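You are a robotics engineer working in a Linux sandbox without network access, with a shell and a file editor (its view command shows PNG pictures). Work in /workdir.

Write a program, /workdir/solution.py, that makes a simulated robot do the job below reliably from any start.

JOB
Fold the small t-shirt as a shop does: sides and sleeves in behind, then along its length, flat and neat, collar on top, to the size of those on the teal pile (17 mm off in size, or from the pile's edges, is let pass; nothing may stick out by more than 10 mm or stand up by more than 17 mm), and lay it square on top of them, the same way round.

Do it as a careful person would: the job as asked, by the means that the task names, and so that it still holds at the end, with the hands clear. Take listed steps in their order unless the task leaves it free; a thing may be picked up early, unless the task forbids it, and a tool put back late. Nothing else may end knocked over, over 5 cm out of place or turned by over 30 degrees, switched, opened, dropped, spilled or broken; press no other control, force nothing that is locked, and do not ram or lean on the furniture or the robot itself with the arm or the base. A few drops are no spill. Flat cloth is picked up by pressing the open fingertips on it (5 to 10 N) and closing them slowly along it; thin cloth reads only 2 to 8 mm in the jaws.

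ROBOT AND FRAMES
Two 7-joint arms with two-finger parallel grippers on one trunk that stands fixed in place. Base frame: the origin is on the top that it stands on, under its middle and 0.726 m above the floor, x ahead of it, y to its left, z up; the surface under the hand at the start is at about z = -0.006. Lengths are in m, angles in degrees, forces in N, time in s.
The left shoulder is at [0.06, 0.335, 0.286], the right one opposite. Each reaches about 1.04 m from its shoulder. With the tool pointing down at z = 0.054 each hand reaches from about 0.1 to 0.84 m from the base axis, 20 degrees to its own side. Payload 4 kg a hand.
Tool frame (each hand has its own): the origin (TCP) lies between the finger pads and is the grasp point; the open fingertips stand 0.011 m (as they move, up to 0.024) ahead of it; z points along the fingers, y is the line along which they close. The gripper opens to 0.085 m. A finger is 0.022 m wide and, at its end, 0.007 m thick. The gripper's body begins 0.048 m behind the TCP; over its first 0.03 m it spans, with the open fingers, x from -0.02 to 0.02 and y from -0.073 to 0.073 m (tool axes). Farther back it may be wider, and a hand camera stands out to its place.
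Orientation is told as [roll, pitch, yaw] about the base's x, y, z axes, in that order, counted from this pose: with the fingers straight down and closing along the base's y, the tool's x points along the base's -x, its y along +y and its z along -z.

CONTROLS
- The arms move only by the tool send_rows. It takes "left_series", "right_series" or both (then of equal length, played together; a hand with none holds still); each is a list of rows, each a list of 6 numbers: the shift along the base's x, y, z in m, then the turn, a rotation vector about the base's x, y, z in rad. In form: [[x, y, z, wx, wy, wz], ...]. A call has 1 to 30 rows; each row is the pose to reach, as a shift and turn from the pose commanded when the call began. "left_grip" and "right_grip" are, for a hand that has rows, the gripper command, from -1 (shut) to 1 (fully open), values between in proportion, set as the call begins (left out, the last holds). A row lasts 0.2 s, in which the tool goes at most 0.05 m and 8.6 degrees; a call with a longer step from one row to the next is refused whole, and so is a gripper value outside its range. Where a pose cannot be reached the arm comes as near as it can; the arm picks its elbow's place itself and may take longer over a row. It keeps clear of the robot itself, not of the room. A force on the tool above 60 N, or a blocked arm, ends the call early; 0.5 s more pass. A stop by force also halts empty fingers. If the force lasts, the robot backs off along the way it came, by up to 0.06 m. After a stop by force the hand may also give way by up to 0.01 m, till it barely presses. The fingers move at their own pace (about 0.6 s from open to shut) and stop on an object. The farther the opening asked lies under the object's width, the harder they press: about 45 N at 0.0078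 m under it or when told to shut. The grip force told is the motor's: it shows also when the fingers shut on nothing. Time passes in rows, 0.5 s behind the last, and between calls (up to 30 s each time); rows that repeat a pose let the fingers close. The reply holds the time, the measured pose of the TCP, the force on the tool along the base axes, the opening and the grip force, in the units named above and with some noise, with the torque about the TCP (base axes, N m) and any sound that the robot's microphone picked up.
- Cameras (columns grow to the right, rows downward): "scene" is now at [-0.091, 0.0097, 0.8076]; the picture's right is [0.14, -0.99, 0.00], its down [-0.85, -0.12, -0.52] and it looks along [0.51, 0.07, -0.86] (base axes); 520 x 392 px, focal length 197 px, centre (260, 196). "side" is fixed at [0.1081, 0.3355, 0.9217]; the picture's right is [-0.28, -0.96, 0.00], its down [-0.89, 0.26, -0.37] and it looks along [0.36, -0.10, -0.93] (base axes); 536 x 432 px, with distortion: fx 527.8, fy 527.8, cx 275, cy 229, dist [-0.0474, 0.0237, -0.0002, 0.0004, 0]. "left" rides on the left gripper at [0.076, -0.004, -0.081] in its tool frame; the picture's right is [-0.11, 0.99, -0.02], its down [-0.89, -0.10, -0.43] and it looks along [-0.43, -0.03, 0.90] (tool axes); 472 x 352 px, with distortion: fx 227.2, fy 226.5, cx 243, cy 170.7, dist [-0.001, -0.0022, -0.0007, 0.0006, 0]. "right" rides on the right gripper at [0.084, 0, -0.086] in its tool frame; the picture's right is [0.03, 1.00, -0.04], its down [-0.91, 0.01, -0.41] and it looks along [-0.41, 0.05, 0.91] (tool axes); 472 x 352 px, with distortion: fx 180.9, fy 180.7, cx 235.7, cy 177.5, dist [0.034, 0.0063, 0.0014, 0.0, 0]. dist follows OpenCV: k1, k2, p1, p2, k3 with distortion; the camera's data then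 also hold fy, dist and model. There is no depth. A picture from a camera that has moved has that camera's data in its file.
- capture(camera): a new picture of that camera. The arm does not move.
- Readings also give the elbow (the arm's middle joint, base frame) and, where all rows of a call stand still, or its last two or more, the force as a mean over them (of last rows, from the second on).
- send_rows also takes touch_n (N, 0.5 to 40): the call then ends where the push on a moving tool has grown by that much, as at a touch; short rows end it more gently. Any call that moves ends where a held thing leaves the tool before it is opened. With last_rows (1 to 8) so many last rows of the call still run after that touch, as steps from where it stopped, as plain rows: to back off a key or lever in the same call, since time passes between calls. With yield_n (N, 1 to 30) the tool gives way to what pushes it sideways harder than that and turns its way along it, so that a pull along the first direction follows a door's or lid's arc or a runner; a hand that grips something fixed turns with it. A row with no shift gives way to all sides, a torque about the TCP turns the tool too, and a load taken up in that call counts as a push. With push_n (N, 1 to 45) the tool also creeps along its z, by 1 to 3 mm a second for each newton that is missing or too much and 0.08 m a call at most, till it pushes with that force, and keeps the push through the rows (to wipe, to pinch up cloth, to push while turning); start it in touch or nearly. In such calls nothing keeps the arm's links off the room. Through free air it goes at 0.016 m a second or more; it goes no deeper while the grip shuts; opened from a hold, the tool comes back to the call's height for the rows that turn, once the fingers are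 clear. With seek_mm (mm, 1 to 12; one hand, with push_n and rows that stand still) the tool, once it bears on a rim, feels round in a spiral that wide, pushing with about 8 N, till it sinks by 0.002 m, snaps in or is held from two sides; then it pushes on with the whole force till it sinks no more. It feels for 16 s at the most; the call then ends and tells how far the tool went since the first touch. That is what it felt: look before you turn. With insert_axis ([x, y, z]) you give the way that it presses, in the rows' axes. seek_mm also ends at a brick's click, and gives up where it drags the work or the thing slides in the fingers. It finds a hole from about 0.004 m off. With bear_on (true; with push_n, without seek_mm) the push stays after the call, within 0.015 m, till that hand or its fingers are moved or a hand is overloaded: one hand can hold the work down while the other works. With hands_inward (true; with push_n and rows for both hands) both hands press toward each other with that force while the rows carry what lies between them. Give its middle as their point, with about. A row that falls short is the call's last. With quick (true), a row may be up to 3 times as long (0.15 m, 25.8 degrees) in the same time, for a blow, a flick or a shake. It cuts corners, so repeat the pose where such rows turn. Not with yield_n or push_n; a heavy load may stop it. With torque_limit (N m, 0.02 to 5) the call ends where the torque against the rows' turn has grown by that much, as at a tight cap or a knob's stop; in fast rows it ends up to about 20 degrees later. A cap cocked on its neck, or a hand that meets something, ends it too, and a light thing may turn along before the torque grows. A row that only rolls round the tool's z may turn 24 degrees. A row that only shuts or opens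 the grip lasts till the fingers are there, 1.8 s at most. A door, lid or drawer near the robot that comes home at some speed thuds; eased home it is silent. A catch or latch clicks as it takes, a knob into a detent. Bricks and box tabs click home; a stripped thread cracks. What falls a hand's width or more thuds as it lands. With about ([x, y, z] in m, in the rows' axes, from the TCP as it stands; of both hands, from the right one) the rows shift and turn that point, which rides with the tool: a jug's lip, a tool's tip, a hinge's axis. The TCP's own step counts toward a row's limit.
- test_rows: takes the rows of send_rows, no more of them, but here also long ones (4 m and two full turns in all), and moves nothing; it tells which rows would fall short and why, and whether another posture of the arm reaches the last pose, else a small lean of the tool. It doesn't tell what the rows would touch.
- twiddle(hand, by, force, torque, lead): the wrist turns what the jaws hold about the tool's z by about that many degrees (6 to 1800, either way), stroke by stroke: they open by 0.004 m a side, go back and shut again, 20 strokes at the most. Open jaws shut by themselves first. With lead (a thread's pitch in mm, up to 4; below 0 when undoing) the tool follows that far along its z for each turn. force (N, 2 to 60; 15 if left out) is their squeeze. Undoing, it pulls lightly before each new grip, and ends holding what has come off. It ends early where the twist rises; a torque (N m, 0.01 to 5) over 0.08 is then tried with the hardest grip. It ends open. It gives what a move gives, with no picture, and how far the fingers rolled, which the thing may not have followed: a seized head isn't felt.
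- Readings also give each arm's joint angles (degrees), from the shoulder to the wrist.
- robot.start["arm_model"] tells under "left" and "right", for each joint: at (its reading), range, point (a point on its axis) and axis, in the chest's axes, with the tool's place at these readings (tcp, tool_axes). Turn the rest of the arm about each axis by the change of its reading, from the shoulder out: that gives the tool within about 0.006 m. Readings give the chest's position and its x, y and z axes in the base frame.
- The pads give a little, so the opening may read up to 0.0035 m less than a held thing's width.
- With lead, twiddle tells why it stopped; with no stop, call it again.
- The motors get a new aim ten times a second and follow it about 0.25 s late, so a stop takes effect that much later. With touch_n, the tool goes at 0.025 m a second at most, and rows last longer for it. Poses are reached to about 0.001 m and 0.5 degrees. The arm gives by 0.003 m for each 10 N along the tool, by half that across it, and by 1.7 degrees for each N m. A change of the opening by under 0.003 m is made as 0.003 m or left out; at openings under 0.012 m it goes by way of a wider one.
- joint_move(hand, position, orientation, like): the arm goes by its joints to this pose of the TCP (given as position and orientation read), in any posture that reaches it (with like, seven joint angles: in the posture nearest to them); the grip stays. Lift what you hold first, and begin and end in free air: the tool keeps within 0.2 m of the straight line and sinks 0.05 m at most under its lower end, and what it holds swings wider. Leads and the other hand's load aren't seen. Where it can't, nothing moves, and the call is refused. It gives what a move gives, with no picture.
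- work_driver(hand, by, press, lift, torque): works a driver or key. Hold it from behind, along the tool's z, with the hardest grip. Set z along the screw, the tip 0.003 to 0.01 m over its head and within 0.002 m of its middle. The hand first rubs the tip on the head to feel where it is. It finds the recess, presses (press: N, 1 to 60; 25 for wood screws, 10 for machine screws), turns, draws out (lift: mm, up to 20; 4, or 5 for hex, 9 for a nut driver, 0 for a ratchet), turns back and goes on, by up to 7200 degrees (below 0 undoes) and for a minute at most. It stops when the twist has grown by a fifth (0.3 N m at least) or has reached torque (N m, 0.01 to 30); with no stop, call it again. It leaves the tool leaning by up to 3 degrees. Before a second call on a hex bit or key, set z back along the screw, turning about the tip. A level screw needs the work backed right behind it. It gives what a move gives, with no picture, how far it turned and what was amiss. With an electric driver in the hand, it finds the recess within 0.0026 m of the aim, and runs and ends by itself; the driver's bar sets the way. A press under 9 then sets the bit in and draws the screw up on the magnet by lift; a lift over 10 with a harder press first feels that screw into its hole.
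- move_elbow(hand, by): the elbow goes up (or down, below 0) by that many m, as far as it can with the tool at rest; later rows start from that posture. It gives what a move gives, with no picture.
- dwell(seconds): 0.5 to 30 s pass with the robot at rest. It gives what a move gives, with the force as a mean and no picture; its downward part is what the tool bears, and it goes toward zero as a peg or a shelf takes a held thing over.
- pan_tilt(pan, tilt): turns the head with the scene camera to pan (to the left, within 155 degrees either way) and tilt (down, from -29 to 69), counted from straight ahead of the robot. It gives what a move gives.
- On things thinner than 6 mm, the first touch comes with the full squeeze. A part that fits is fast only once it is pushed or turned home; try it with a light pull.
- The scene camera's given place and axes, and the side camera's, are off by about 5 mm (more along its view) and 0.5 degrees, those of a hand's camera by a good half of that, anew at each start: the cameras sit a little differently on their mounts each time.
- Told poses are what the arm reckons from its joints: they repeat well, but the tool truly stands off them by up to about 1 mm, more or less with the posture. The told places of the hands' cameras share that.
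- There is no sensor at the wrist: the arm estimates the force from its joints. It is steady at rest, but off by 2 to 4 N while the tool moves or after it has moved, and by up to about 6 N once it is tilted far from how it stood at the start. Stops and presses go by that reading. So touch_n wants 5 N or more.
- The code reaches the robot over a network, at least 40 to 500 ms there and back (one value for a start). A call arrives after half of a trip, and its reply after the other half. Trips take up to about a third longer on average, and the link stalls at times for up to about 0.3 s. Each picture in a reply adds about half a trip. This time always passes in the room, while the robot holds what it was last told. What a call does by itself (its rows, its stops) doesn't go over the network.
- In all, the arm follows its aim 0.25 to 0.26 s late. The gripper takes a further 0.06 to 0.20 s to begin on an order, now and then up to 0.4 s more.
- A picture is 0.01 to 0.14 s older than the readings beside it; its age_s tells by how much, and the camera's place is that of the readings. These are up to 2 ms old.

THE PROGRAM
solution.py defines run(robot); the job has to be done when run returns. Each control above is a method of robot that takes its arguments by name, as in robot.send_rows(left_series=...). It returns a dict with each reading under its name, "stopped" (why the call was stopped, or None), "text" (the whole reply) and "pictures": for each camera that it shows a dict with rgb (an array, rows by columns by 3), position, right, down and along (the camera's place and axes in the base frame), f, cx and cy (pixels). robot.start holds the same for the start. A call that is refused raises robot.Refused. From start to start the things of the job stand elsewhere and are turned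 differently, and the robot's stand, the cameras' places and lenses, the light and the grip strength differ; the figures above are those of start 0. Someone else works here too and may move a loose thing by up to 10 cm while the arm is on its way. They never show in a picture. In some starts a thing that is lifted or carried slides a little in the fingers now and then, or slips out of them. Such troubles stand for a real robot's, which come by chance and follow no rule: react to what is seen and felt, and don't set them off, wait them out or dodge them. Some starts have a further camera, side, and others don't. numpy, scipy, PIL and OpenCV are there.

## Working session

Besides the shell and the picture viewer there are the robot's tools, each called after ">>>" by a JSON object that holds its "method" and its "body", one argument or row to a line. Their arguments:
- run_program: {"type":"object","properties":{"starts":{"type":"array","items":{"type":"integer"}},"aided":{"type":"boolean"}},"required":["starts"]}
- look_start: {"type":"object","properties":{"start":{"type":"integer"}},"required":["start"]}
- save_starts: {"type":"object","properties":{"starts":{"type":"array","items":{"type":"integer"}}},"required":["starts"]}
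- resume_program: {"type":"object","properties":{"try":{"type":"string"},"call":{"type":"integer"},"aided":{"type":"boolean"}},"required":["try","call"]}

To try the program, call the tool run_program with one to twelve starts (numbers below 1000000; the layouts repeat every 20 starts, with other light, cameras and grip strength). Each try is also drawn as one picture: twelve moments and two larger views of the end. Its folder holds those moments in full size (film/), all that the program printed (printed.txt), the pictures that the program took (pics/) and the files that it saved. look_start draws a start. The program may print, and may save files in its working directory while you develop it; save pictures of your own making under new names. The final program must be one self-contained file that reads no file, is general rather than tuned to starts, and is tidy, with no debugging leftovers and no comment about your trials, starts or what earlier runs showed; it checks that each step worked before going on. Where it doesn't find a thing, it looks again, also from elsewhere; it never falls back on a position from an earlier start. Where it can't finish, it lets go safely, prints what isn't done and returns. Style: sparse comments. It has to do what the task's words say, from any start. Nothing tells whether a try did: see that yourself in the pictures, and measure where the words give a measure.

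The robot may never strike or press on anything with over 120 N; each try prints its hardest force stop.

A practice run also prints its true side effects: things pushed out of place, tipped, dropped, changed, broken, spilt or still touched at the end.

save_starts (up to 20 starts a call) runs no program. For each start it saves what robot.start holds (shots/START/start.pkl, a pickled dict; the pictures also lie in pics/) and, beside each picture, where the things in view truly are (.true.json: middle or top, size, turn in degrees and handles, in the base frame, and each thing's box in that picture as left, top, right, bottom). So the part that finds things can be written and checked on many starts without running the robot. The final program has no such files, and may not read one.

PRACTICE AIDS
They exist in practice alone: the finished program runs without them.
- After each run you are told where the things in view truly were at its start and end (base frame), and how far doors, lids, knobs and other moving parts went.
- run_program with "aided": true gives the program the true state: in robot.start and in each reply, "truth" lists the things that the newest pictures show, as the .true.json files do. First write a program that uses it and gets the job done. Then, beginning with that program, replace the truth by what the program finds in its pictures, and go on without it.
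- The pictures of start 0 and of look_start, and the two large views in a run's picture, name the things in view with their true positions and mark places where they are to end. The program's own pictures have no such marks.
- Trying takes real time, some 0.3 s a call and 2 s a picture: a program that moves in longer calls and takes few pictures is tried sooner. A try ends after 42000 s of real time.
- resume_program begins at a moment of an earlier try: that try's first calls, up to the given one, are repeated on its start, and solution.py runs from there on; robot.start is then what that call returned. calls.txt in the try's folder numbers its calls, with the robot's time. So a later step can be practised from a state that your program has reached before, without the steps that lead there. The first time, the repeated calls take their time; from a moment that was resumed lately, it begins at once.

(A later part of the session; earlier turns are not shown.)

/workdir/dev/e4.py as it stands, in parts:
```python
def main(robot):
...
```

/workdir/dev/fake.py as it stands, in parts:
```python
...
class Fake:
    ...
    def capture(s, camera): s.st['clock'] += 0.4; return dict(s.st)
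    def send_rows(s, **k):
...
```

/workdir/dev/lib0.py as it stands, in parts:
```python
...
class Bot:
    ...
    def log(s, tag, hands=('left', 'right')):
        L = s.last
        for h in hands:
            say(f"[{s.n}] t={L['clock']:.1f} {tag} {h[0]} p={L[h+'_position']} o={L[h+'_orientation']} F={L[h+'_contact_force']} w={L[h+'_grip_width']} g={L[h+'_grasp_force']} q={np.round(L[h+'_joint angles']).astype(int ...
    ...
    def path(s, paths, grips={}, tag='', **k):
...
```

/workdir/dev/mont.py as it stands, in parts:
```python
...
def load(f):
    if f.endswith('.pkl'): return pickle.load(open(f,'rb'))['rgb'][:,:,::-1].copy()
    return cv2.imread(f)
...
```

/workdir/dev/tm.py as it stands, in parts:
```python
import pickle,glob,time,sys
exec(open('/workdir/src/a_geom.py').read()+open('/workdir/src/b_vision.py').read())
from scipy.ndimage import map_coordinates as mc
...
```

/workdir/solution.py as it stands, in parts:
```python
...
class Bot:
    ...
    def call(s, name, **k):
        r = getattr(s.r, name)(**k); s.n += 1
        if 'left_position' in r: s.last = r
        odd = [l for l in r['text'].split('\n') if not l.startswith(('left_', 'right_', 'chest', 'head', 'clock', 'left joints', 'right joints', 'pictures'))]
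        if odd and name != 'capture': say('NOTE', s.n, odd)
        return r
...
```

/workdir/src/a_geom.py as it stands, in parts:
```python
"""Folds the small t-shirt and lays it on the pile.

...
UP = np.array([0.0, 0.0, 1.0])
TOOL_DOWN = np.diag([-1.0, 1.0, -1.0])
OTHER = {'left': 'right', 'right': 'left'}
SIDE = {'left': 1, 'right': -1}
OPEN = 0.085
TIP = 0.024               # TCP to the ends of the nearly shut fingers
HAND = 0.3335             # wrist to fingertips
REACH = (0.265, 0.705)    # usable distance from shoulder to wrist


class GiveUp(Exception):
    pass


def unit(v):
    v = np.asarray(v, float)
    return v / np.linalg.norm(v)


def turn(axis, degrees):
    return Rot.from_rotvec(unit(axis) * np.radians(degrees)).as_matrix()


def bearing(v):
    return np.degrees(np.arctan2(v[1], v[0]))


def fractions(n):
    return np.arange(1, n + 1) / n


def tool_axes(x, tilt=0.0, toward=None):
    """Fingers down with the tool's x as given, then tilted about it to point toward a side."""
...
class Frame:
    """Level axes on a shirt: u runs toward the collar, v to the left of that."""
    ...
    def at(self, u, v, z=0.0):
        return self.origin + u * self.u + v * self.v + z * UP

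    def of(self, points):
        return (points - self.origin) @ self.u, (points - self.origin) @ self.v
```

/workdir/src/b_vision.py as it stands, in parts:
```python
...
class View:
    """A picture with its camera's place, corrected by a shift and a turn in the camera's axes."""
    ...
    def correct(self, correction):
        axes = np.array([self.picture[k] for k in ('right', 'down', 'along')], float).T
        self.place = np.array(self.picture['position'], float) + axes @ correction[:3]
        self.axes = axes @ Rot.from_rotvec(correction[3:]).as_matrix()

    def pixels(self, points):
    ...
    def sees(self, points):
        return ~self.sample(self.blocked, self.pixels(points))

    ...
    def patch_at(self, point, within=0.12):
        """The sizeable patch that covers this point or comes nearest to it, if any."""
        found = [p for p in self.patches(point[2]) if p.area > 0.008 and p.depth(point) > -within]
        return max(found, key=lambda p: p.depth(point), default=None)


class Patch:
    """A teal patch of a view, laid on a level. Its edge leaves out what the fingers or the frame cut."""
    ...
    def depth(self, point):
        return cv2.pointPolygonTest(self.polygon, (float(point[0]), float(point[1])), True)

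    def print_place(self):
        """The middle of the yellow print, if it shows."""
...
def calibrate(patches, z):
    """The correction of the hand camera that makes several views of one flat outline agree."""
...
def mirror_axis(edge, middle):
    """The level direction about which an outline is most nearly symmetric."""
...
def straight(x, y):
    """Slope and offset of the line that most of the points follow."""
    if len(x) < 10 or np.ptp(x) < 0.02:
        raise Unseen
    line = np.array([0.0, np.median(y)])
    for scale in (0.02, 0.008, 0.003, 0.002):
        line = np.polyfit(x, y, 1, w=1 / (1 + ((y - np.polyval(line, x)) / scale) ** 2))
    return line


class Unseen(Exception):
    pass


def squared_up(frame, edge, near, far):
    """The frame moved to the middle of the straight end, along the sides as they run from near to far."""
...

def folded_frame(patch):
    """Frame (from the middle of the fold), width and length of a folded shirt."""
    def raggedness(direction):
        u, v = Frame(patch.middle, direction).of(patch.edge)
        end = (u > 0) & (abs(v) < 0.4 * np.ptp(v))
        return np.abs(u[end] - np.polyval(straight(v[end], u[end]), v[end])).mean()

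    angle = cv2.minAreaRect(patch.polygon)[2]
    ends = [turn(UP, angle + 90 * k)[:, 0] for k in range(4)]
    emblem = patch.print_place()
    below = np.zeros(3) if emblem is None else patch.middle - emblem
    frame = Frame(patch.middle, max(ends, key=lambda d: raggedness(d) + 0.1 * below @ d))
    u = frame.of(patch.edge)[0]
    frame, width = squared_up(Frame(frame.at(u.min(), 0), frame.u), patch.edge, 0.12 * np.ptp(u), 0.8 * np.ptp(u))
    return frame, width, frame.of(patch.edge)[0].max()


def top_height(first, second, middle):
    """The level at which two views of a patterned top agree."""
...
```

```bash
cd /workdir && python3 - <<'E'
import pickle,glob,ast,numpy as np
for d in sorted(glob.glob('runs/007_start*')):
    st=pickle.load(open(d+'/start.pk','rb')); zm=[t for t in st['truth'] if t['name']=='dark red mat'][0]['foot_top_z'][1]
    sh=[t for t in st['truth'] if t['name']=='small t-shirt'][0]
    o=[('s',round((sh['top_z']-zm)*1e3),round((sh['centre'][2]-zm)*1e3))]
    for l in open(d+'/log.txt'):
        if l[:3] in('a0 ','a1 ','b2 ','end'):
            t=ast.literal_eval(l.split(' ',1)[1])[0]; o.append((l[:2],round((t['top_z']-zm)*1e3),round((t['centre'][2]-zm)*1e3),t['lies_open']))
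    print(d[-7:],o,[round((t['top_z']-zm)*1e3) for t in st['truth'] if t['name']=='folded t-shirt'])
print(sh)
E
```

```text
_start0 [('s', 8, 2), ('a0', 26, 5, 0.77), ('a1', 33, 8, 0.48), ('b2', 37, 13, 0.24), ('en', 78, 48, 0.25)] [36]
start10 [('s', 8, 2), ('a0', 22, 4, 0.78), ('a1', 29, 7, 0.5), ('b2', 43, 12, 0.26), ('en', 81, 48, 0.23)] [36, 15]
start11 [('s', 8, 2), ('a0', 34, 5, 0.79), ('a1', 27, 8, 0.51), ('b2', 33, 13, 0.26), ('en', 77, 46, 0.3)] [36, 16]
start12 [('s', 9, 3), ('a0', 26, 5, 0.77), ('a1', 28, 8, 0.5), ('b2', 41, 14, 0.25), ('en', 87, 31, 0.33)] [37, 16]
start13 [('s', 8, 2), ('a0', 30, 4, 0.79), ('a1', 26, 7, 0.52), ('b2', 34, 12, 0.26), ('en', 66, 40, 0.25)] [36, 15]
start17 [('s', 8, 2), ('a0', 37, 5, 0.79), ('a1', 48, 8, 0.52), ('b2', 40, 14, 0.27), ('en', 72, 45, 0.3)] [36, 16]
_start2 [('s', 9, 2), ('a0', 20, 5, 0.77), ('a1', 28, 7, 0.5), ('b2', 47, 14, 0.26), ('en', 81, 49, 0.31)] [37, 16]
_start6 [('s', 8, 2), ('a0', 19, 4, 0.77), ('a1', 26, 6, 0.49), ('b2', 56, 12, 0.26), ('en', 77, 47, 0.22)] [36, 15]
_start7 [('s', 8, 2), ('a0', 20, 4, 0.77), ('a1', 24, 7, 0.52), ('b2', 36, 13, 0.26), ('en', 69, 46, 0.27)] [36, 15]
_start8 [('s', 8, 2), ('a0', 43, 5, 0.8), ('a1', 47, 8, 0.52), ('b2', 39, 13, 0.27), ('en', 85, 27, 0.31)] [36, 16]
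{'name': 'small t-shirt', 'centre': [0.432, 0.025, 0.003], 'corners': [[0.525, 0.286, 0.004], [0.187, 0.171, 0.003], [0.215, -0.16, 0.003], [0.567, -0.217, 0.004]], 'top_z': 0.009, 'own_corners': [[0.215, -0.16, 0.003], [0.187, 0.171, 0.003], [0.525, 0.286, 0.004], [0.567, -0.217, 0.004]], 'lies_open': 1.0, 'neck': [0.634, 0.042, 0.003]}
```

```bash
cd /workdir && python3 - <<'E'
s=open('src/a_geom.py').read()
s=s.replace('''REACH = (0.265, 0.705)    # usable distance from shoulder to wrist


class GiveUp(Exception):
    pass
''','''REACH = (0.265, 0.705)    # usable distance from shoulder to wrist
FLAT = 0.007              # height of the flat shirt's outline
FOLDED = 0.014            # height of the folded shirt's outline


class GiveUp(Exception):
    """The job cannot go on."""


class Unseen(GiveUp):
    """A picture does not show what is looked for."""


class Slipped(GiveUp):
    """Cloth has left the fingers."""
''')
s=s.replace('''    def of(self, points):
        return (points - self.origin) @ self.u, (points - self.origin) @ self.v
''','''    def of(self, points):
        return (points - self.origin) @ self.u, (points - self.origin) @ self.v

    def level(self, z):
        return Frame([*self.origin[:2], z], self.u)
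''')
open('src/a_geom.py','w').write(s)
s=open('src/b_vision.py').read()
s=s.replace('''class Unseen(Exception):
    pass


''','').replace('''        raise Unseen
    line''','''        raise Unseen('an edge is hidden')
    line''').replace('''        raise Unseen
    return z''','''        raise Unseen('the top of the pile is hidden')
    return z''')
s+='''
def follow(view, frame, u, v, z):
    """Fits known outline points to a new view: the moved frame, and how far off they then lie."""
    edges = [p.edge for p in view.patches(frame.origin[2] + z)]
    if not edges:
        raise Unseen('no cloth is in view')
    tree = cKDTree(np.vstack(edges))
    step = max(1, len(u) // 150)

    def moved(x):
        return Frame(frame.at(x[0], x[1]), turn(UP, 250 * x[2]) @ frame.u)

    def gaps(x):
        points = moved(x).at(u[::step, None], v[::step, None], z)
        return np.where(view.sees(points), np.minimum(tree.query(points)[0], 0.03), np.nan)

    def misfit(x):
        return np.nan_to_num(gaps(x), nan=0.012).mean()

    shifts = np.arange(-0.12, 0.121, 0.02)
    x = min(([a, b, c] for a in shifts for b in shifts for c in shifts[2:-2:2]), key=misfit)
    seen = np.isfinite(gaps(x))
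    if seen.mean() < 0.3:
        raise Unseen('too little of the outline shows')
    fit = least_squares(lambda y: np.nan_to_num(gaps(y)[seen], nan=0.002), x, loss='soft_l1', f_scale=0.002)
    return moved(fit.x), np.median(fit.fun)

'''
open('src/b_vision.py','w').write(s)
E
cat > src/c_arms.py <<'E'

class Arms:
    """Moves the fingertips. A pose is a pair: their place and the tool's axes."""

    def __init__(self, robot):
        self.robot = robot
        self.now = robot.start
        chest = np.array(self.now['chest position'], float)
        self.shoulder = {h: chest + self.now['arm_model'][h]['point'][1] for h in SIDE}

    def pose(self, hand):
        axes = Rot.from_euler('xyz', self.now[hand + '_orientation'], degrees=True).as_matrix() @ TOOL_DOWN
        return np.array(self.now[hand + '_position'], float) + TIP * axes[:, 2], axes

    def holds(self, hand):
        return 0.0008 < self.now[hand + '_grip_width'] < 0.02 and self.now[hand + '_grasp_force'] > 3

    def reachable(self, hand, wrist):
        """The nearest place that the wrist can take."""
        out = wrist - self.shoulder[hand]
        wrist = self.shoulder[hand] + unit(out) * np.clip(np.linalg.norm(out), *REACH)
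        out = (wrist - self.shoulder[OTHER[hand]]) * [1, 1, 0]
        return wrist + unit(out) * max(0.21 - np.linalg.norm(out), 0)

    def leaned(self, hand, tip, axes):
        """The pose with the tool leaning as far as the arm needs to get there."""
        for _ in range(12):
            wrist = self.reachable(hand, tip - HAND * axes[:, 2])
            axes = Rot.from_rotvec(np.cross(axes[:, 2], unit(tip - wrist))).as_matrix() @ axes
        return tip, axes

    def send(self, rows, grips=None, **options):
        for hand, series in rows.items():
            options[hand + '_series'] = [[float(x) for x in row] for row in series]
        for hand, width in (grips or {}).items():
            options[hand + '_grip'] = float(np.clip(2 * width / OPEN - 1, -1, 1))
        self.now = self.robot.send_rows(**options)
        return self.now['stopped']

    def grip(self, widths):
        self.send({h: [np.zeros(6)] for h in widths}, widths)

    def trace(self, paths, grips=None):
        """Takes the hands through equally many poses, in step."""
        held = [h for h in paths if self.holds(h) and h not in (grips or {})]
        poses = {h: [self.pose(h)] for h in paths}
        for goals in zip(*paths.values()):
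            legs = []
            for hand, goal in zip(paths, goals):
                (tip, axes), (start, start_axes) = self.leaned(hand, *goal), poses[hand][-1]
                legs.append((hand, start, start_axes, tip - start, Rot.from_matrix(axes @ start_axes.T).as_rotvec()))
            n = int(max(max(np.linalg.norm(leg[3]) / 0.046, np.linalg.norm(leg[4]) / 0.146) for leg in legs)) + 1
            for hand, start, axes, shift, twist in legs:
                poses[hand] += [(start + shift * t, Rot.from_rotvec(twist * t).as_matrix() @ axes) for t in fractions(n)]
        for first in range(1, len(poses[hand]), 30):
            rows = {}
            for hand in paths:
                start, start_axes = self.pose(hand)
                rows[hand] = [np.r_[tip - start - TIP * (axes - start_axes)[:, 2], Rot.from_matrix(axes @ start_axes.T).as_rotvec()]
                              for tip, axes in poses[hand][first:first + 30]]
            stopped = self.send(rows, grips)
            if not all(self.holds(h) for h in held):
                raise Slipped('the cloth slipped out of the fingers')
            if stopped:
                raise GiveUp('a move was stopped: %s' % stopped)

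    def heading(self, hand, tip, axes):
        """The tool's yaw, counted so that the last joint stays off its stops, and that joint's turn."""
        q = Rot.from_matrix(axes @ TOOL_DOWN.T).as_quat()
        arm = bearing(tip - HAND * axes[:, 2] - self.shoulder[hand])
        bias = 30 * SIDE[hand]
        wound = (np.degrees(2 * np.arctan2(q[2], q[3])) - arm - bias) % 360 - 180 + bias
        return arm + wound + 180, wound

    def travel(self, goals, grips=None, pace=1.0):
        """Goes straight to the poses, turning the way that the wrist allows."""
        legs, n = {}, 1
        for hand, goal in goals.items():
            ends = self.pose(hand), self.leaned(hand, *goal)
            (yaw0, wound), (yaw1, _) = (self.heading(hand, *end) for end in ends)
            joint = -SIDE[hand] * self.now[hand + '_joint angles'][6]
            yaw0 += 360 * round((joint - wound) / 360)
            a, b = legs[hand] = [np.r_[tip, np.radians(yaw), Rot.from_matrix(axes @ (turn(UP, yaw) @ TOOL_DOWN).T).as_rotvec()]
                                 for (tip, axes), yaw in zip(ends, (yaw0, yaw1))]
            n = max(n, int(max(np.linalg.norm((b - a)[:3]) / 0.045, np.linalg.norm((b - a)[3:]) / 0.135) / pace) + 1)
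        times = fractions(n) if pace == 1 else (1 - np.cos(np.pi * fractions(n))) / 2
        self.trace({hand: [(x[:3], Rot.from_rotvec(x[4:]).as_matrix() @ turn(UP, np.degrees(x[3])) @ TOOL_DOWN)
                           for x in a + (b - a) * times[:, None]] for hand, (a, b) in legs.items()}, grips)

    def feel_height(self, hand, point, x):
        self.travel({hand: (np.r_[point[:2], 0.022], tool_axes(x))}, {hand: 0.02})
        for _ in range(3):
            before = self.now[hand + '_contact_force'][2]
            room = self.pose(hand)[0][2] + 0.023
            self.send({hand: [[0, 0, -room * t, 0, 0, 0] for t in fractions(30)]}, touch_n=6.0)
            if self.now[hand + '_contact_force'][2] - before > 4:
                height = self.pose(hand)[0][2]
                self.lift([hand], 0.04)
                return height
        raise GiveUp('the mat was not felt')

    def lift(self, hands, by):
        self.trace({h: [(self.pose(h)[0] + by * UP, self.pose(h)[1])] for h in hands})

    def let_go(self, ways, width, wipe):
        """Opens a little and strokes the pinched edge out flat before rising."""
        self.grip({h: width for h in ways})
        self.trace({h: [(self.pose(h)[0] + way * wipe * t + z * UP, self.pose(h)[1])
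                        for t, z in ((0.3, 0), (0.65, 0.002), (1, 0.008), (1, 0.04), (1, 0.08))] for h, way in ways.items()})


class Pinch:
    """A grasp across an edge: one finger holds the cloth down while the other sweeps the edge up to it."""

    def __init__(self, arms, hand, point, outward, x, inside, outside=0.010, tilt=12, thick=0.002):
        self.point, self.outward, self.x = point, outward, x
        self.inside, self.tilt, self.thick = inside, tilt, thick
        self.opening = inside + outside
        self.axes = arms.leaned(hand, point, tool_axes(x, tilt, -outward))[1]

    def pose(self, opening, z):
        slant = -self.axes[:, 2] @ self.outward
        corner = abs(self.axes[2, 1]) * (opening / 2 + 0.007) + abs(self.axes[2, 0]) * 0.011
        cloth = max(0, self.thick - max(slant, 0) * (opening + 0.007)) / 2
        across = opening / 2 * np.sqrt(1 - slant ** 2) - self.inside
        return self.point + self.outward * across + UP * (z + corner + cloth), self.axes

E
cat > src/d_job.py <<'E'

FOLD_INSIDE = 0.05
HOLD_DEPTH = 0.042
LAY_OVER = 0.018
LAY_DROP = 0.007
LAY_END = 0.018
LAY_TILT = 12
HEM_SHORT = 0.048
SHOULDER_HALF = 0.003
HEM_HALF = -0.005
HEM_YAW = 20
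HEM_INSIDE = 0.026
SLEEVE_INSIDE = 0.024


class Job:
    def __init__(self, robot):
        self.robot = robot
        self.arms = Arms(robot)
        self.correction = np.zeros(6)
        self.mat = 0.0
        self.left_to_do = ['find the shirt and the pile', 'fold the right side in', 'fold the left side in',
                           'fold the shirt along its length', 'lay it on the pile']
        tip, axes = self.arms.pose('right')
        camera = robot.start['pictures']['right']
        self.lens = axes.T @ (np.array(camera['position']) - tip)
        self.squint = np.degrees(np.arccos(axes[:, 2] @ camera['along']))

    def work(self):
        for step in (self.explore, lambda: self.fold_side(-1), lambda: self.fold_side(1), self.fold_length, self.stack):
            step()
            self.left_to_do.pop(0)

    # Looking

    def snap(self, camera='right'):
        return View(self.robot.capture(camera=camera)['pictures'][camera], self.correction * (camera == 'right'))

    def look(self, tip, x, tilt=0.0, clear_of=None):
        """A picture from the right hand, with the left one drawn aside if asked."""
        goals = {'right': (tip, tool_axes(x, tilt, x))}
        if clear_of is not None:
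            goals['left'] = np.array([0.42, max(clear_of[1] + 0.34, 0.22), 0.24]), tool_axes(turn(UP, 50)[:, 0])
        self.arms.travel(goals, {h: OPEN for h in goals})
        return self.snap()

    def look_down(self, point, height, x, clear_of=None):
        """A picture with the lens straight above the point and the fingers out of its way."""
        tilt = self.squint - 11
        return self.look(point + height * UP - tool_axes(x, tilt, x) @ self.lens, x, tilt, clear_of)

    def outlooks(self):
        yield [View(p) for p in self.robot.start['pictures'].values()]
        for y in (-0.3, 0.0, -0.55):
            yield [self.look(np.array([0.45, y, 0.3]), np.array([1.0, 0, 0]), clear_of=np.array([0.4, 0.15, 0])), self.snap('scene')]
        for pan in (-35, 35):
            self.robot.pan_tilt(pan=pan, tilt=55)
            yield [self.snap('scene')]

    def search(self, name, z, fits):
        for views in self.outlooks():
            found = [p for view in views for p in view.patches(z)
                     if 0.15 < p.middle[0] < 0.75 and abs(p.middle[1]) < 0.8 and fits(p)]
            if found:
                return max(found, key=lambda p: p.area * p.free.mean()).middle
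        raise GiveUp('%s was not found' % name)

    def find_shirt(self, middle):
        """The flat shirt's frame, from the middle of its hem, and its patch."""
        frame = Frame(middle - [0.23, 0, 0], [1, 0, 0])
        for attempt in range(5):
            stand = frame.level(self.mat).at(0.33, -0.02, 0.26 + 0.01 * attempt)
            patch = self.look(stand, frame.u, clear_of=stand).patch_at(frame.level(self.mat).at(0.23, 0, FLAT))
            if patch is None:
                continue
            try:
                frame = flat_frame(patch).level(self.mat)
            except Unseen:
                frame = Frame(patch.middle - 0.23 * frame.u, frame.u)
                continue
            if patch.free.mean() > 0.8:
                return frame, patch
        raise GiveUp('the shirt could not be made out')

    def find_pile(self, middle, x, top=None):
        """The top shirt's frame, width and length."""
        for attempt in range(4):
            height = 0.28 + 0.03 * attempt
            other = self.look_down(middle - 0.09 * np.array([0, np.sign(middle[1]), 0]), height, x) if top is None else None
            view = self.look_down(middle, height, x)
            found = [p for p in view.patches(middle[2]) if 0.012 < p.area < 0.08 and p.print_place() is not None]
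            if not found:
                continue
            patch = max(found, key=lambda p: p.depth(middle))
            off, middle = np.linalg.norm(patch.middle - middle), patch.middle
            if off > 0.035 or patch.free.mean() < 0.85:
                continue
            try:
                z = top_height(view, other, middle) if top is None else top
                frame, width, length = folded_frame(Patch(view, patch.border, z - 0.005))
            except Unseen:
                continue
            return frame.level(z), width, length
        raise GiveUp('the pile could not be made out')

    def explore(self):
        middle = self.search('the shirt', FLAT, lambda p: 0.06 < p.area < 0.3 and p.print_place() is None)
        pile = self.search('the pile', 0.03, lambda p: 0.012 < p.area < 0.09 and p.print_place() is not None)
        shirt, patch = self.find_shirt(middle)
        if abs(bearing(shirt.u)) > 45:
            raise GiveUp('the shirt is turned too far for the arms')
        views = [patch.view, self.look(shirt.at(0.25, -0.13, 0.26), -shirt.v)]
        self.mat = self.arms.feel_height('right', shirt.at(0.14, -0.2), shirt.u)
        views.append(self.look(shirt.at(0.25, -0.08, 0.15), shirt.v))
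        patches = [view.patch_at(shirt.level(self.mat).at(0.23, 0, FLAT)) for view in views]
        if None not in patches:
            correction = calibrate(patches, self.mat + FLAT)
            if np.abs(correction).max() < 0.02:
                self.correction = correction
        self.pile, self.width, self.length = self.find_pile(pile, np.array([0, 1.0, 0]))
        self.shirt, patch = self.find_shirt(patch.middle)
        self.flat = self.shirt.of(patch.edge)
        self.collar = self.flat[0].max()
        self.patch = patch

    def survey(self, v, known):
        """Looks at the whole shirt, and follows it by the part of its first outline that is known to be left."""
        for attempt in range(4):
            stand = self.shirt.at(0.33, v, 0.26 + 0.015 * attempt)
            view = self.look(stand, self.shirt.u, clear_of=stand)
            try:
                frame, gap = follow(view, self.shirt, self.flat[0][known], self.flat[1][known], FLAT)
            except Unseen:
                continue
            moved = np.linalg.norm(frame.origin - self.shirt.origin)
            if gap < 0.005:
                self.shirt, self.patch = frame, view.patch_at(frame.at(0.2, 0, FLAT))
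                if moved < 0.03:
                    return
        raise GiveUp('the shirt no longer lies as it should')

    def unmoved(self, patch, near):
        """Whether the right hand sees the patch's edge where it was."""
        view = self.snap()
        points = patch.edge[np.linalg.norm(patch.edge - near, axis=1) < 0.12]
        points = points[view.sees(points)]
        if len(points) < 60:
            return True
        edges = [p.outline for p in view.patches(patch.z)]
        return bool(edges) and np.percentile(cKDTree(np.vstack(edges)).query(points)[0], 60) < 0.012

    # Handling

    def pinch(self, pinches):
        """Takes hold with every hand given, or with none."""
        arms = self.arms
        arms.travel({h: p.pose(p.opening, 0.05) for h, p in pinches.items()}, {h: p.opening for h, p in pinches.items()})
        if 'right' in pinches and not self.unmoved(self.patch, pinches['right'].point):
            return False
        arms.trace({h: [p.pose(p.opening, z) for z in (0.03, 0.015, 0.007, 0.003, 0, -0.0015)] for h, p in pinches.items()})
        openings = {h: np.linspace(p.opening, 0.004, 4) for h, p in pinches.items()}
        for k in range(3):
            arms.send({h: [np.r_[p.pose(openings[h][k + 1], 0)[0] - p.pose(openings[h][k], 0)[0], 0, 0, 0]] for h, p in pinches.items()},
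                      {h: max(openings[h][k + 1], 0.0125) if k < 2 else 0 for h in pinches})
        if all(arms.holds(h) for h in pinches):
            return True
        arms.let_go({h: p.outward for h, p in pinches.items()}, 0.02, 0.03)
        return False

    def fold_side(self, side):
        """Takes the hem's corner and the sleeve's tip and turns them over onto the back."""
        arms = self.arms
        hem_hand, sleeve_hand = ('left', 'right') if side < 0 else ('right', 'left')
        crease = {hem_hand: self.width / 2 + HEM_HALF, sleeve_hand: self.width / 2 + SHOULDER_HALF}
        still_flat = self.flat[1] > -0.06
        for attempt in range(3):
            shirt = self.shirt
            u, v = shirt.of(self.patch.edge)
            v = side * v
            low = (u > 0.01) & (u < 0.12) & (v > 0.05)
            tip = np.argmax(v + 0.3 * u)
            spots = {hem_hand: (0.02, np.polyval(straight(u[low], v[low]), 0.02) + 0.002), sleeve_hand: (u[tip] + 0.003, v[tip] - 0.007)}
            pinches = {h: Pinch(arms, h, shirt.at(a, side * b), side * shirt.v, shirt.u * (1 if h == sleeve_hand else -1),
                                (0.022 if h == hem_hand else SLEEVE_INSIDE) + 0.003 * attempt) for h, (a, b) in spots.items()}
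            if self.pinch(pinches):
                break
            self.survey(0.015 * side, still_flat)
        else:
            raise GiveUp('the side could not be picked up')

        def arc(hand, t):
            pinch, (along, edge) = pinches[hand], spots[hand]
            start = edge - pinch.inside
            end = 2 * crease[hand] - edge + (0.018 if hand == hem_hand else 0.032)
            radius = (start - end) / 2
            place = shirt.at(along, side * (end + radius * (1 + np.cos(np.pi * t))),
                             0.8 * (radius + 0.003) * np.sin(np.pi * t) + (0.012 if hand == hem_hand else 0.018) * t)
            return place, tool_axes(pinch.x, (pinch.tilt + 15) * t - pinch.tilt, pinch.outward)

        arms.trace({h: [arc(h, t) for t in fractions(12)] for h in pinches})
        arms.let_go({h: -p.outward for h, p in pinches.items()}, 0.02, 0.035)
        self.survey(0.0, still_flat if side < 0 else abs(self.flat[1]) < 0.07)

    def fold_length(self):
        """Takes both corners of the hem and lays them on the shoulders."""
        arms = self.arms
        for attempt in range(3):
            shirt = self.shirt
            strip, width = squared_up(shirt, self.patch.edge, 0.01, 0.1)
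            pinches = {}
            for hand, side in SIDE.items():
                skew = turn(UP, -side * HEM_YAW)
                pinches[hand] = Pinch(arms, hand, strip.at(0.002, side * (width / 2 - 0.022)), -skew @ shirt.u,
                                      side * skew @ shirt.v - 0.05 * UP, HEM_INSIDE + 0.003 * attempt, tilt=10, thick=0.004)
            if self.pinch(pinches):
                break
            self.survey(0.0, abs(self.flat[1]) < 0.07)
        else:
            raise GiveUp('the hem could not be picked up')
        u, v = shirt.of(self.patch.edge)
        chest = v[abs(u - 0.85 * self.collar) < 0.02]
        middle = (np.median(chest[chest > 0]) + np.median(chest[chest < 0])) / 2

        def arc(hand, t):
            side, start = SIDE[hand], arms.pose(hand)[0]
            end = shirt.at(self.collar - HEM_SHORT, middle + strip.of(start)[1], 0.02)
            place = start + (end - start) * (1 - np.cos(np.pi * t)) / 2 + 0.135 * np.sin(np.pi * t) ** 1.3 * UP
            return place, tool_axes(side * turn(UP, -side * HEM_YAW * (1 - 1.5 * t)) @ shirt.v - 0.05 * UP, 30 * t - 10, -shirt.u)

        arms.trace({h: [arc(h, t) for t in fractions(20)] for h in pinches})
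        arms.let_go({h: shirt.u for h in pinches}, 0.024, 0.03)

    def find_bundle(self, middle):
        for attempt in range(4):
            view = self.look(middle + 0.02 * self.shirt.u + (0.17 + 0.03 * attempt) * UP, self.shirt.u, clear_of=middle)
            patch = view.patch_at(middle)
            if patch is None:
                continue
            middle = patch.middle
            if patch.free.mean() > 0.85:
                self.patch = patch
                frame, width, length = folded_frame(patch)
                return frame.level(self.mat), width, length
        raise GiveUp('the folded shirt could not be made out')

    def stack(self):
        """Lifts the shirt by its fold until it hangs, turns it about and lays it down collar first."""
        arms = self.arms
        middle = self.shirt.at(0.73 * self.collar, 0, FOLDED)
        arms.travel({'right': (middle + 0.2 * UP - 0.05 * self.shirt.v, tool_axes(-self.shirt.v)),
                     'left': (middle + 0.2 * UP + 0.2 * self.shirt.v, tool_axes(self.shirt.v))})
        pile = self.pile = self.find_pile(self.pile.at(self.length / 2, 0), np.array([0, -1.0, 0]), self.pile.origin[2])[0]
        camera_side = np.sign(np.cross(pile.origin - arms.shoulder['right'], pile.u)[2])
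        for attempt in range(3):
            bundle, width, length = self.bundle = self.find_bundle(middle)
            pinch = Pinch(arms, 'right', bundle.origin, -bundle.u, camera_side * bundle.v, FOLD_INSIDE, outside=0.014, thick=0.008)
            if self.pinch({'right': pinch}):
                break
        else:
            raise GiveUp('the folded shirt could not be picked up')
        start, hang = arms.pose('right')[0], length - HOLD_DEPTH
        arms.trace({'right': [(start + bundle.u * 0.1 * t ** 1.5 + (hang + 0.085) * t * UP, tool_axes(pinch.x, pinch.tilt * (1 - t), bundle.u))
                              for t in np.sin(np.pi / 2 * fractions(14))]})
        x = -camera_side * pile.v
        collar = (self.length + length) / 2
        arms.travel({'right': (pile.at(collar + LAY_OVER + 0.05, 0, hang + 0.04), tool_axes(x))}, pace=0.7)

        def upright(tip, tilt):
            for lean in np.arange(tilt, -25, -1.0):
                wrist = tip - HAND * tool_axes(x, lean, pile.u)[:, 2]
                if np.linalg.norm(wrist - arms.shoulder['right']) > REACH[0]:
                    break
            return tip, tool_axes(x, lean, pile.u)

        way = [pile.at(collar + LAY_OVER + 0.05, 0, hang + 0.04), pile.at(collar + LAY_OVER + 0.04, 0, hang + 0.005),
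               pile.at(collar + LAY_OVER, 0, hang - LAY_DROP), pile.at(collar - hang, 0, LAY_END)]
        tips = [a + (b - a) * t for a, b, n in zip(way, way[1:], (3, 4, 20)) for t in fractions(n)]
        arms.trace({'right': [upright(tip, LAY_TILT * t) for tip, t in zip(tips, fractions(len(tips)))]})
        arms.grip({'right': 0.022})
        tip, axes = arms.pose('right')
        arms.trace({'right': [(tip - pile.u * d + z * UP, axes) for d, z in ((0.008, 0), (0.016, 0.002), (0.022, 0.01), (0.022, 0.04), (0.022, 0.08))]},
                   {'right': 0.055})
        self.look_down(pile.at(self.length / 2, 0), 0.3, np.array([0, np.sign(x[1]), 0]))


def run(robot):
    job = Job(robot)
    try:
        job.work()
    except (GiveUp, robot.Refused) as trouble:
        print('Not done: %s (%s).' % ('; '.join(job.left_to_do), trouble))
E
python3 - <<'E'
s=open('/workdir/src/b_vision.py').read()
s=s.replace('''def folded_frame(patch):''','''def flat_frame(patch):
    """The frame of a spread shirt, from the middle of its hem."""
    frame = Frame(patch.middle, mirror_axis(patch.edge, patch.middle))
    u, v = frame.of(patch.edge)
    if u[abs(v).argmax()] < 0:
        frame, u = Frame(patch.middle, -frame.u), -u
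    return squared_up(Frame(frame.at(u.min(), 0), frame.u), patch.edge, 0.07 * np.ptp(u), 0.48 * np.ptp(u))[0]


def folded_frame(patch):''')
open('/workdir/src/b_vision.py','w').write(s)
E
cat > src/z_dev.py <<'E'


# ---- dev harness ----
import os, re, pickle, traceback, sys
def say(*a):
    with open('log.txt', 'a') as f: print(*a, file=f)
class Spy:
    def __init__(s, r): s.r = r; s.start = r.start; s.Refused = r.Refused; s.n = 0; s.job = None
    def __getattr__(s, name):
        def f(**k):
            r = getattr(s.r, name)(**k); s.n += 1; s.last = r
            tag = '/'.join(x.name for x in traceback.extract_stack()[:-1] if x.filename == Job.work.__code__.co_filename and x.name not in ('run', 'work', '<lambda>', 'send', 'snap', 'plain_run', 'f'))
            if name == 'capture':
                pickle.dump((r['pictures'][k['camera']], s.job.correction, r.get('truth'), tag), open(f'c{s.n:03d}.pkl', 'wb'))
                t = [o for o in r.get('truth') or [] if o['name'] == 'small t-shirt']
                say(f"[{s.n}] t={r['clock']:.1f} SNAP {k['camera']} {tag}", *([t[0]['centre'], t[0]['top_z']] if t else []))
                return r
            odd = [l for l in r['text'].split('\n') if not l.startswith(('left_', 'right_', 'chest', 'head', 'clock', 'left joints', 'right joints', 'pictures'))]
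            if odd: say('NOTE', s.n, tag, odd)
            for h in SIDE:
                if h + '_series' in k or k.get('hand') == h:
                    say(f"[{s.n}] t={r['clock']:.1f} {tag} {h[0]} p={r[h+'_position']} o={r[h+'_orientation']} F={r[h+'_contact_force']} w={r[h+'_grip_width']} g={r[h+'_grasp_force']} q={np.round(r[h+'_joint angles']).astype(int).tolist()} {r['stopped'] or ''}")
            return r
        return f
def run(robot):
    s = int(re.search(r'start(\d+)', os.getcwd()).group(1)); var = VARIANTS.get(s, {}); globals().update(var); say('VAR', var)
    spy = Spy(robot); job = spy.job = Job(spy); pickle.dump(robot.start, open('start.pk', 'wb'))
    if 'HOOK' in var: globals()[var['HOOK']](job, spy)
    try:
        job.work()
        x = job.arms.pose('right')[1][:, 0]; x = unit(x * [1, 1, 0])
        for d in ([0.06, 0, 0], [0, 0.06, 0]): job.look_down(job.pile.at(job.length / 2, 0) + d, 0.27, x)
    except Exception as e:
        say(traceback.format_exc()); print('FAILED', job.left_to_do[:1], repr(e)[:100])
    def plain(v): return ('F', v.origin, v.u) if isinstance(v, Frame) else tuple(map(plain, v)) if isinstance(v, tuple) else v
    pickle.dump({k: plain(v) for k, v in vars(job).items() if k in ('correction', 'mat', 'pile', 'width', 'length', 'shirt', 'collar', 'bundle')}, open('job.pk', 'wb'))
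E
cat > src/variants.py <<'E'
VARIANTS = {
 1: dict(), 3: dict(LAY_OVER=0.035), 4: dict(FOLD_INSIDE=0.06, HOLD_DEPTH=0.05), 5: dict(LAY_TILT=-10, HEM_YAW=10),
 9: dict(LAY_OVER=0.0, HEM_INSIDE=0.032), 13: dict(HEM_YAW=10), 14: dict(LAY_DROP=0.03, SLEEVE_INSIDE=0.03), 15: dict(FOLD_INSIDE=0.042, HOLD_DEPTH=0.036),
 16: dict(LAY_TILT=30, SLEEVE_INSIDE=0.03), 18: dict(HEM_INSIDE=0.032), 19: dict(FOLD_INSIDE=0.06, HOLD_DEPTH=0.05), 0: dict(LAY_END=0.01),
}
E
cat > build.sh <<'E'
cd /workdir; cat src/a_geom.py src/b_vision.py src/c_arms.py src/d_job.py > solution.py
[ "$1" = final ] || cat src/z_dev.py src/variants.py >> solution.py
python3 -m pyflakes solution.py 2>/dev/null; true
E
sh build.sh; python3 -c "import solution"
```

```text
(no output)
```

```bash
cd /workdir && cat > dev/fake.py <<'E'
import sys, os, pickle, json, glob, time, numpy as np, cv2
from scipy.spatial.transform import Rotation as Rot
sys.path.insert(0,'/workdir'); import solution as S
HALF=[(0,.1665),(.26,.165),(.25,.203),(.335,.258),(.346,.2525),(.41,.14),(.44,.065),(.45,.054),(.434,.02)]
CUT=[(0,.085),(.428,.09),(.44,.065),(.45,.054),(.434,.02)]
def poly(l,r): return np.array(l+[(u,-v) for u,v in r[::-1]])
BUN=[(.22,.088)]+CUT[1:]
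SHAPES=[poly(HALF,HALF),poly(HALF,CUT),poly(CUT,CUT),poly(BUN,BUN),None]
class Fake:
    class Refused(Exception): pass
    def __init__(s, n):
        s.start = pickle.load(open(f'/workdir/shots/{n%20}/start.pkl','rb'))
        T=s.start['truth'] = sum([json.load(open(f))['things'] for f in glob.glob(f'/workdir/shots/{n%20}/pics/*.true.json')],[])
        s.st = dict(s.start); s.stage=0; s.zm=[t for t in T if t['name']=='dark red mat'][0]['foot_top_z'][1]
        C=np.array([t for t in T if t['name']=='small t-shirt'][0]['own_corners']); s.sh=S.Frame(np.r_[(C[0]+C[1])[:2]/2,s.zm+.007],np.cross(C[1]-C[0],S.UP))
        pl=[t for t in T if t['name']=='folded t-shirt']
        if pl: C=np.array(pl[0]['corners']); hi=C[np.argsort(-C[:,2])[:2]].mean(0); lo=C[np.argsort(C[:,2])[:2]].mean(0)
        else: lo=np.array([.25,-.45,0]); hi=lo+[1,0,0]
        s.pile=S.Frame(np.r_[lo[:2],s.zm+.03],hi-lo)
        p=s.start['pictures']['right']; R=s.R('right'); s.cam={k:R.T@np.array(p[k]) for k in('right','down','along')}; s.cp=R.T@(np.array(p['position'])-s.st['right_position'])
        s.dark=p['rgb'].max(2)<42; s.dark[:190]=0
    def R(s,h): return Rot.from_euler('xyz',s.st[h+'_orientation'],degrees=True).as_matrix()@S.TOOL_DOWN
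    def pan_tilt(s,**k): return dict(s.st)
    def dwell(s,**k): return dict(s.st)
    def capture(s, camera):
        s.st['clock'] += 0.4; p=dict(s.start['pictures'][camera])
        if camera=='right':
            R=s.R('right'); p.update({k:R@v for k,v in s.cam.items()},position=R@s.cp+s.st['right_position'])
        im=np.full_like(p['rgb'],140); p['rgb']=im; v=S.View(p)
        def draw(f,P,c): cv2.fillPoly(im,[np.clip(v.pixels(f.at(P[:,:1],P[:,1:]))*16,-1e6,1e6).astype(np.int32)],c,cv2.LINE_AA,4)
        def dens(P): return np.vstack([np.linspace(a,b,12) for a,b in zip(P,np.roll(P,-1,0))])
        if SHAPES[min(s.stage,4)] is not None: draw(s.sh,dens(SHAPES[s.stage]),(40,130,125))
        draw(s.pile,dens(SHAPES[3]-[.225,0])*[.96,1],(40,130,125)); a=np.linspace(0,6.28,20); draw(s.pile,np.c_[.08+.04*np.cos(a),.035*np.sin(a)],(230,200,50))
        if camera=='right': im[s.dark]=10
        return dict(s.st,pictures={camera:p})
    def send_rows(s, **k):
        was=any(s.st[h+'_grasp_force']>3 for h in S.SIDE)
        for h in ('left','right'):
            if h+'_series' not in k: continue
            R = np.array([[0]*6]+k[h+'_series']); assert 2 <= len(R) <= 31
            assert np.linalg.norm(np.diff(R[:,:3],axis=0),axis=1).max() <= 0.05, R
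            r = Rot.from_rotvec(R[:,3:]); assert np.degrees((r[1:]*r[:-1].inv()).magnitude()).max() <= 8.6, R
            s.st[h+'_position'] = np.round(np.array(s.st[h+'_position'])+R[-1,:3],4).tolist(); s.st[h+'_contact_force']=[0,0,0]
            if 'touch_n' in k: s.st[h+'_position'][2]=s.zm+.024; s.st[h+'_contact_force']=[0,0,9]
            s.st[h+'_orientation'] = np.round((r[-1]*Rot.from_euler('xyz',s.st[h+'_orientation'],degrees=True)).as_euler('xyz',degrees=True),1).tolist()
            if h+'_grip' in k: g=k[h+'_grip']; s.st[h+'_grip_width']=round(max(.003,(g+1)*.0425),4); s.st[h+'_grasp_force']=40 if g==-1 else 0
            A=S.Arms(s); A.now=s.st; j=A.heading(h,*A.pose(h))[1]
            s.st[h+'_joint angles'] = [0]*6+[j if h=='right' else -j]
        if was and not any(s.st[h+'_grasp_force']>3 for h in S.SIDE): s.stage+=1
        s.st['clock'] += 0.2*len(R)+0.6
        return dict(s.st)
for n in map(int,sys.argv[1:]):
    os.makedirs(f'/tmp/start{n}',exist_ok=True); os.chdir(f'/tmp/start{n}'); os.system('rm -f log.txt *.pkl')
    t=time.time(); f=Fake(n); S.run(f); print(n,round(f.st['clock']),f.stage,round(time.time()-t,1))
E
python3 dev/fake.py 0 1 3 13 15 16 17 && cut -c1-150 /tmp/start15/log.txt | sed 's/F=.*q=.0, 0, 0, 0, 0, 0,//' | grep -v "pinch [lr]" | head -90
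```

```text
0 143 4 2.7
FAILED ['fold the left side in'] Unseen('an edge is hidden')
1 63 1 1.7
FAILED ['find the shirt and the pile'] GiveUp('the pile could not be made out')
3 40 0 1.4
FAILED ['find the shirt and the pile'] GiveUp('the pile could not be made out')
13 41 0 1.4
FAILED ['fold the right side in'] Unseen('an edge is hidden')
15 33 0 1.1
FAILED ['find the shirt and the pile'] GiveUp('the pile could not be made out')
16 40 0 1.3
17 155 4 3.0
VAR {'FOLD_INSIDE': 0.042, 'HOLD_DEPTH': 0.036}
[1] t=6.8 explore/find_shirt/look/travel/trace l p=[0.42, 0.3855, 0.264] o=[0.0, 0.0, -130.0]  -42] 
[1] t=6.8 explore/find_shirt/look/travel/trace r p=[0.5233, 0.0455, 0.284] o=[0.0, 0.0, -180.0]  -40] 
[2] t=7.2 SNAP right explore/find_shirt/look [0.428, 0.056, 0.005] 0.011
[3] t=10.2 explore/look/travel/trace r p=[0.4598, -0.0707, 0.284] o=[0.0, 0.0, 98.9]  -115] 
[4] t=10.6 SNAP right explore/look [0.428, 0.056, 0.005] 0.011
[5] t=13.8 explore/feel_height/travel/trace r p=[0.3619, -0.1568, 0.046] o=[0.0, 0.0, -171.1]  -22] 
[6] t=20.6 explore/feel_height r p=[0.3619, -0.1568, 0.027] o=[0.0, 0.0, -171.1]  -22] 
[7] t=21.6 explore/feel_height/lift/trace r p=[0.3619, -0.1568, 0.067] o=[0.0, 0.0, -171.1]  -22] 
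[8] t=24.8 explore/look/travel/trace r p=[0.4521, -0.0213, 0.174] o=[0.0, 0.0, -81.1]  60] 
[9] t=25.2 SNAP right explore/look [0.428, 0.056, 0.005] 0.011
[10] t=27.8 explore/find_pile/look_down/look/travel/trace r p=[0.5094, -0.3819, 0.2282] o=[0.0, 0.0, -90.0] F=[0, 0, 0] w=0.085 g=0 q=[0, 0, 0, 0, 0, 
[11] t=28.2 SNAP right explore/find_pile/look_down/look [0.428, 0.056, 0.005] 0.011
[12] t=29.4 explore/find_pile/look_down/look/travel/trace r p=[0.5094, -0.4719, 0.2282] o=[0.0, 0.0, -90.0] F=[0, 0, 0] w=0.085 g=0 q=[0, 0, 0, 0, 0, 
[13] t=29.8 SNAP right explore/find_pile/look_down/look [0.428, 0.056, 0.005] 0.011
[14] t=33.0 explore/find_shirt/look/travel/trace l p=[0.42, 0.3759, 0.264] o=[0.0, 0.0, -130.0]  -43] 
[14] t=33.0 explore/find_shirt/look/travel/trace r p=[0.5206, 0.0359, 0.287] o=[0.0, 0.0, 180.0]  -39] 
[15] t=33.4 SNAP right explore/find_shirt/look [0.428, 0.056, 0.005] 0.011
Traceback (most recent call last):
  File "/workdir/solution.py", line 758, in run
    job.work()
    ~~~~~~~~^^
  File "/workdir/solution.py", line 468, in work
    step()
    ~~~~^^
  File "/workdir/solution.py", line 467, in <lambda>
    for step in (self.explore, lambda: self.fold_side(-1), lambda: self.fold_side(1), self.fold_length, self.stack):
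                                       ~~~~~~~~~~~~~~^^^^
  File "/workdir/solution.py", line 619, in fold_side
    spots = {hem_hand: (0.02, np.polyval(straight(u[low], v[low]), 0.02) + 0.002), sleeve_hand: (u[tip] + 0.003, v[tip] - 0.007)}
                                         ~~~~~~~~^^^^^^^^^^^^^^^^
  File "/workdir/solution.py", line 220, in straight
    raise Unseen('an edge is hidden')
solution.Unseen: an edge is hidden
```

```bash
cd /workdir && python3 - <<'E'
s=open('src/d_job.py').read()
s=s.replace('''    def look(self, tip, x, tilt=0.0, clear_of=None):
        """A picture from the right hand, with the left one drawn aside if asked."""
        goals = {'right': (tip, tool_axes(x, tilt, x))}''','''    def look(self, tip, x, clear_of=None):
        """A picture from the right hand, with the left one drawn aside if asked."""
        goals = {'right': (tip, tool_axes(x))}''')
s=s.replace('''        tilt = self.squint - 11
        return self.look(point + height * UP - tool_axes(x, tilt, x) @ self.lens, x, tilt, clear_of)''','''        x = x + np.tan(np.radians(self.squint - 11)) * UP
        return self.look(point + height * UP - tool_axes(x) @ self.lens, x, clear_of)''')
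s=s.replace('''        if None not in patches:
            correction = calibrate(patches, self.mat + FLAT)
            if np.abs(correction).max() < 0.02:
                self.correction = correction
        self.pile, self.width, self.length = self.find_pile(pile, np.array([0, 1.0, 0]))
        self.shirt, patch = self.find_shirt(patch.middle)
        self.flat = self.shirt.of(patch.edge)
        self.collar = self.flat[0].max()
        self.patch = patch
''','''        if None in patches:
            raise Unseen('the shirt is out of view')
        self.correction = calibrate(patches, self.mat + FLAT)
        main, *others = [Patch(p.view, p.border, p.z) for p in patches]
        self.shirt = flat_frame(main).level(self.mat)
        self.flat = self.shirt.of(np.vstack([main.edge] + [p.edge[~main.view.sees(p.edge)] for p in others]))
        self.collar = self.flat[0].max()
        self.pile, self.width, self.length = self.find_pile(pile, np.array([0, 1.0, 0]))
''')
s=s.replace('''                self.shirt, self.patch = frame, view.patch_at(frame.at(0.2, 0, FLAT))
                if moved < 0.03:
                    return
''','''                self.shirt, self.patch = frame, view.patch_at(frame.at(0.2, 0, FLAT))
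                if moved < 0.03:
                    recalled = frame.at(self.flat[0][known, None], self.flat[1][known, None], FLAT)
                    return np.vstack([self.patch.edge, recalled[~view.sees(recalled)]])
''')
s=s.replace('''        still_flat = self.flat[1] > -0.06
        for attempt in range(3):
            shirt = self.shirt
            u, v = shirt.of(self.patch.edge)
''','''        for attempt in range(3):
            edge = self.survey(0.015 * side, (self.flat[1] > -0.06) | (side < 0))
            shirt = self.shirt
            u, v = shirt.of(edge)
''')
s=s.replace('''            self.survey(0.015 * side, still_flat)
''','').replace('''        self.survey(0.0, still_flat if side < 0 else abs(self.flat[1]) < 0.07)
''','').replace('''            self.survey(0.0, abs(self.flat[1]) < 0.07)
''','')
s=s.replace('''            shirt = self.shirt
            strip, width = squared_up(shirt, self.patch.edge, 0.01, 0.1)''','''            edge = self.survey(0.0, abs(self.flat[1]) < 0.075)
            shirt = self.shirt
            strip, width = squared_up(shirt, edge, 0.01, 0.1)''').replace("u, v = shirt.of(self.patch.edge)","u, v = shirt.of(edge)")
open('src/d_job.py','w').write(s)
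s=open('dev/fake.py').read()
s=s.replace("s.dark=p['rgb'].max(2)<42;","s.dark=p['rgb'].max(2)<30;")
open('dev/fake.py','w').write(s)
E
sh build.sh; python3 dev/fake.py $(seq 0 19)
```

```text
0 140 4 2.9
1 144 4 3.0
2 138 4 2.9
3 139 4 3.1
4 141 4 3.0
5 146 4 2.9
6 141 4 2.9
7 141 4 3.1
8 139 4 3.0
9 146 4 3.4
10 142 4 3.0
11 142 4 2.9
FAILED ['fold the shirt along its length'] GiveUp('the hem could not be picked up')
12 99 2 3.1
13 143 4 3.0
14 139 4 2.9
15 139 4 2.9
16 138 4 2.9
17 142 4 3.0
18 141 4 2.7
19 141 4 2.7
```

```bash
cd /workdir && grep -E "SNAP" /tmp/start12/log.txt | tail -2; f=$(ls /tmp/start12/c0*.pkl | tail -1); python3 -c "
import pickle,cv2
p=pickle.load(open('$f','rb'))[0]; cv2.imwrite('b.png',p['rgb'][::-1,::-1,::-1])"
```

```text
[45] t=95.2 SNAP right fold_length/survey/look [0.477, 0.001, 0.002] 0.008
[47] t=98.6 SNAP right fold_length/pinch/unmoved [0.477, 0.001, 0.002] 0.008
```

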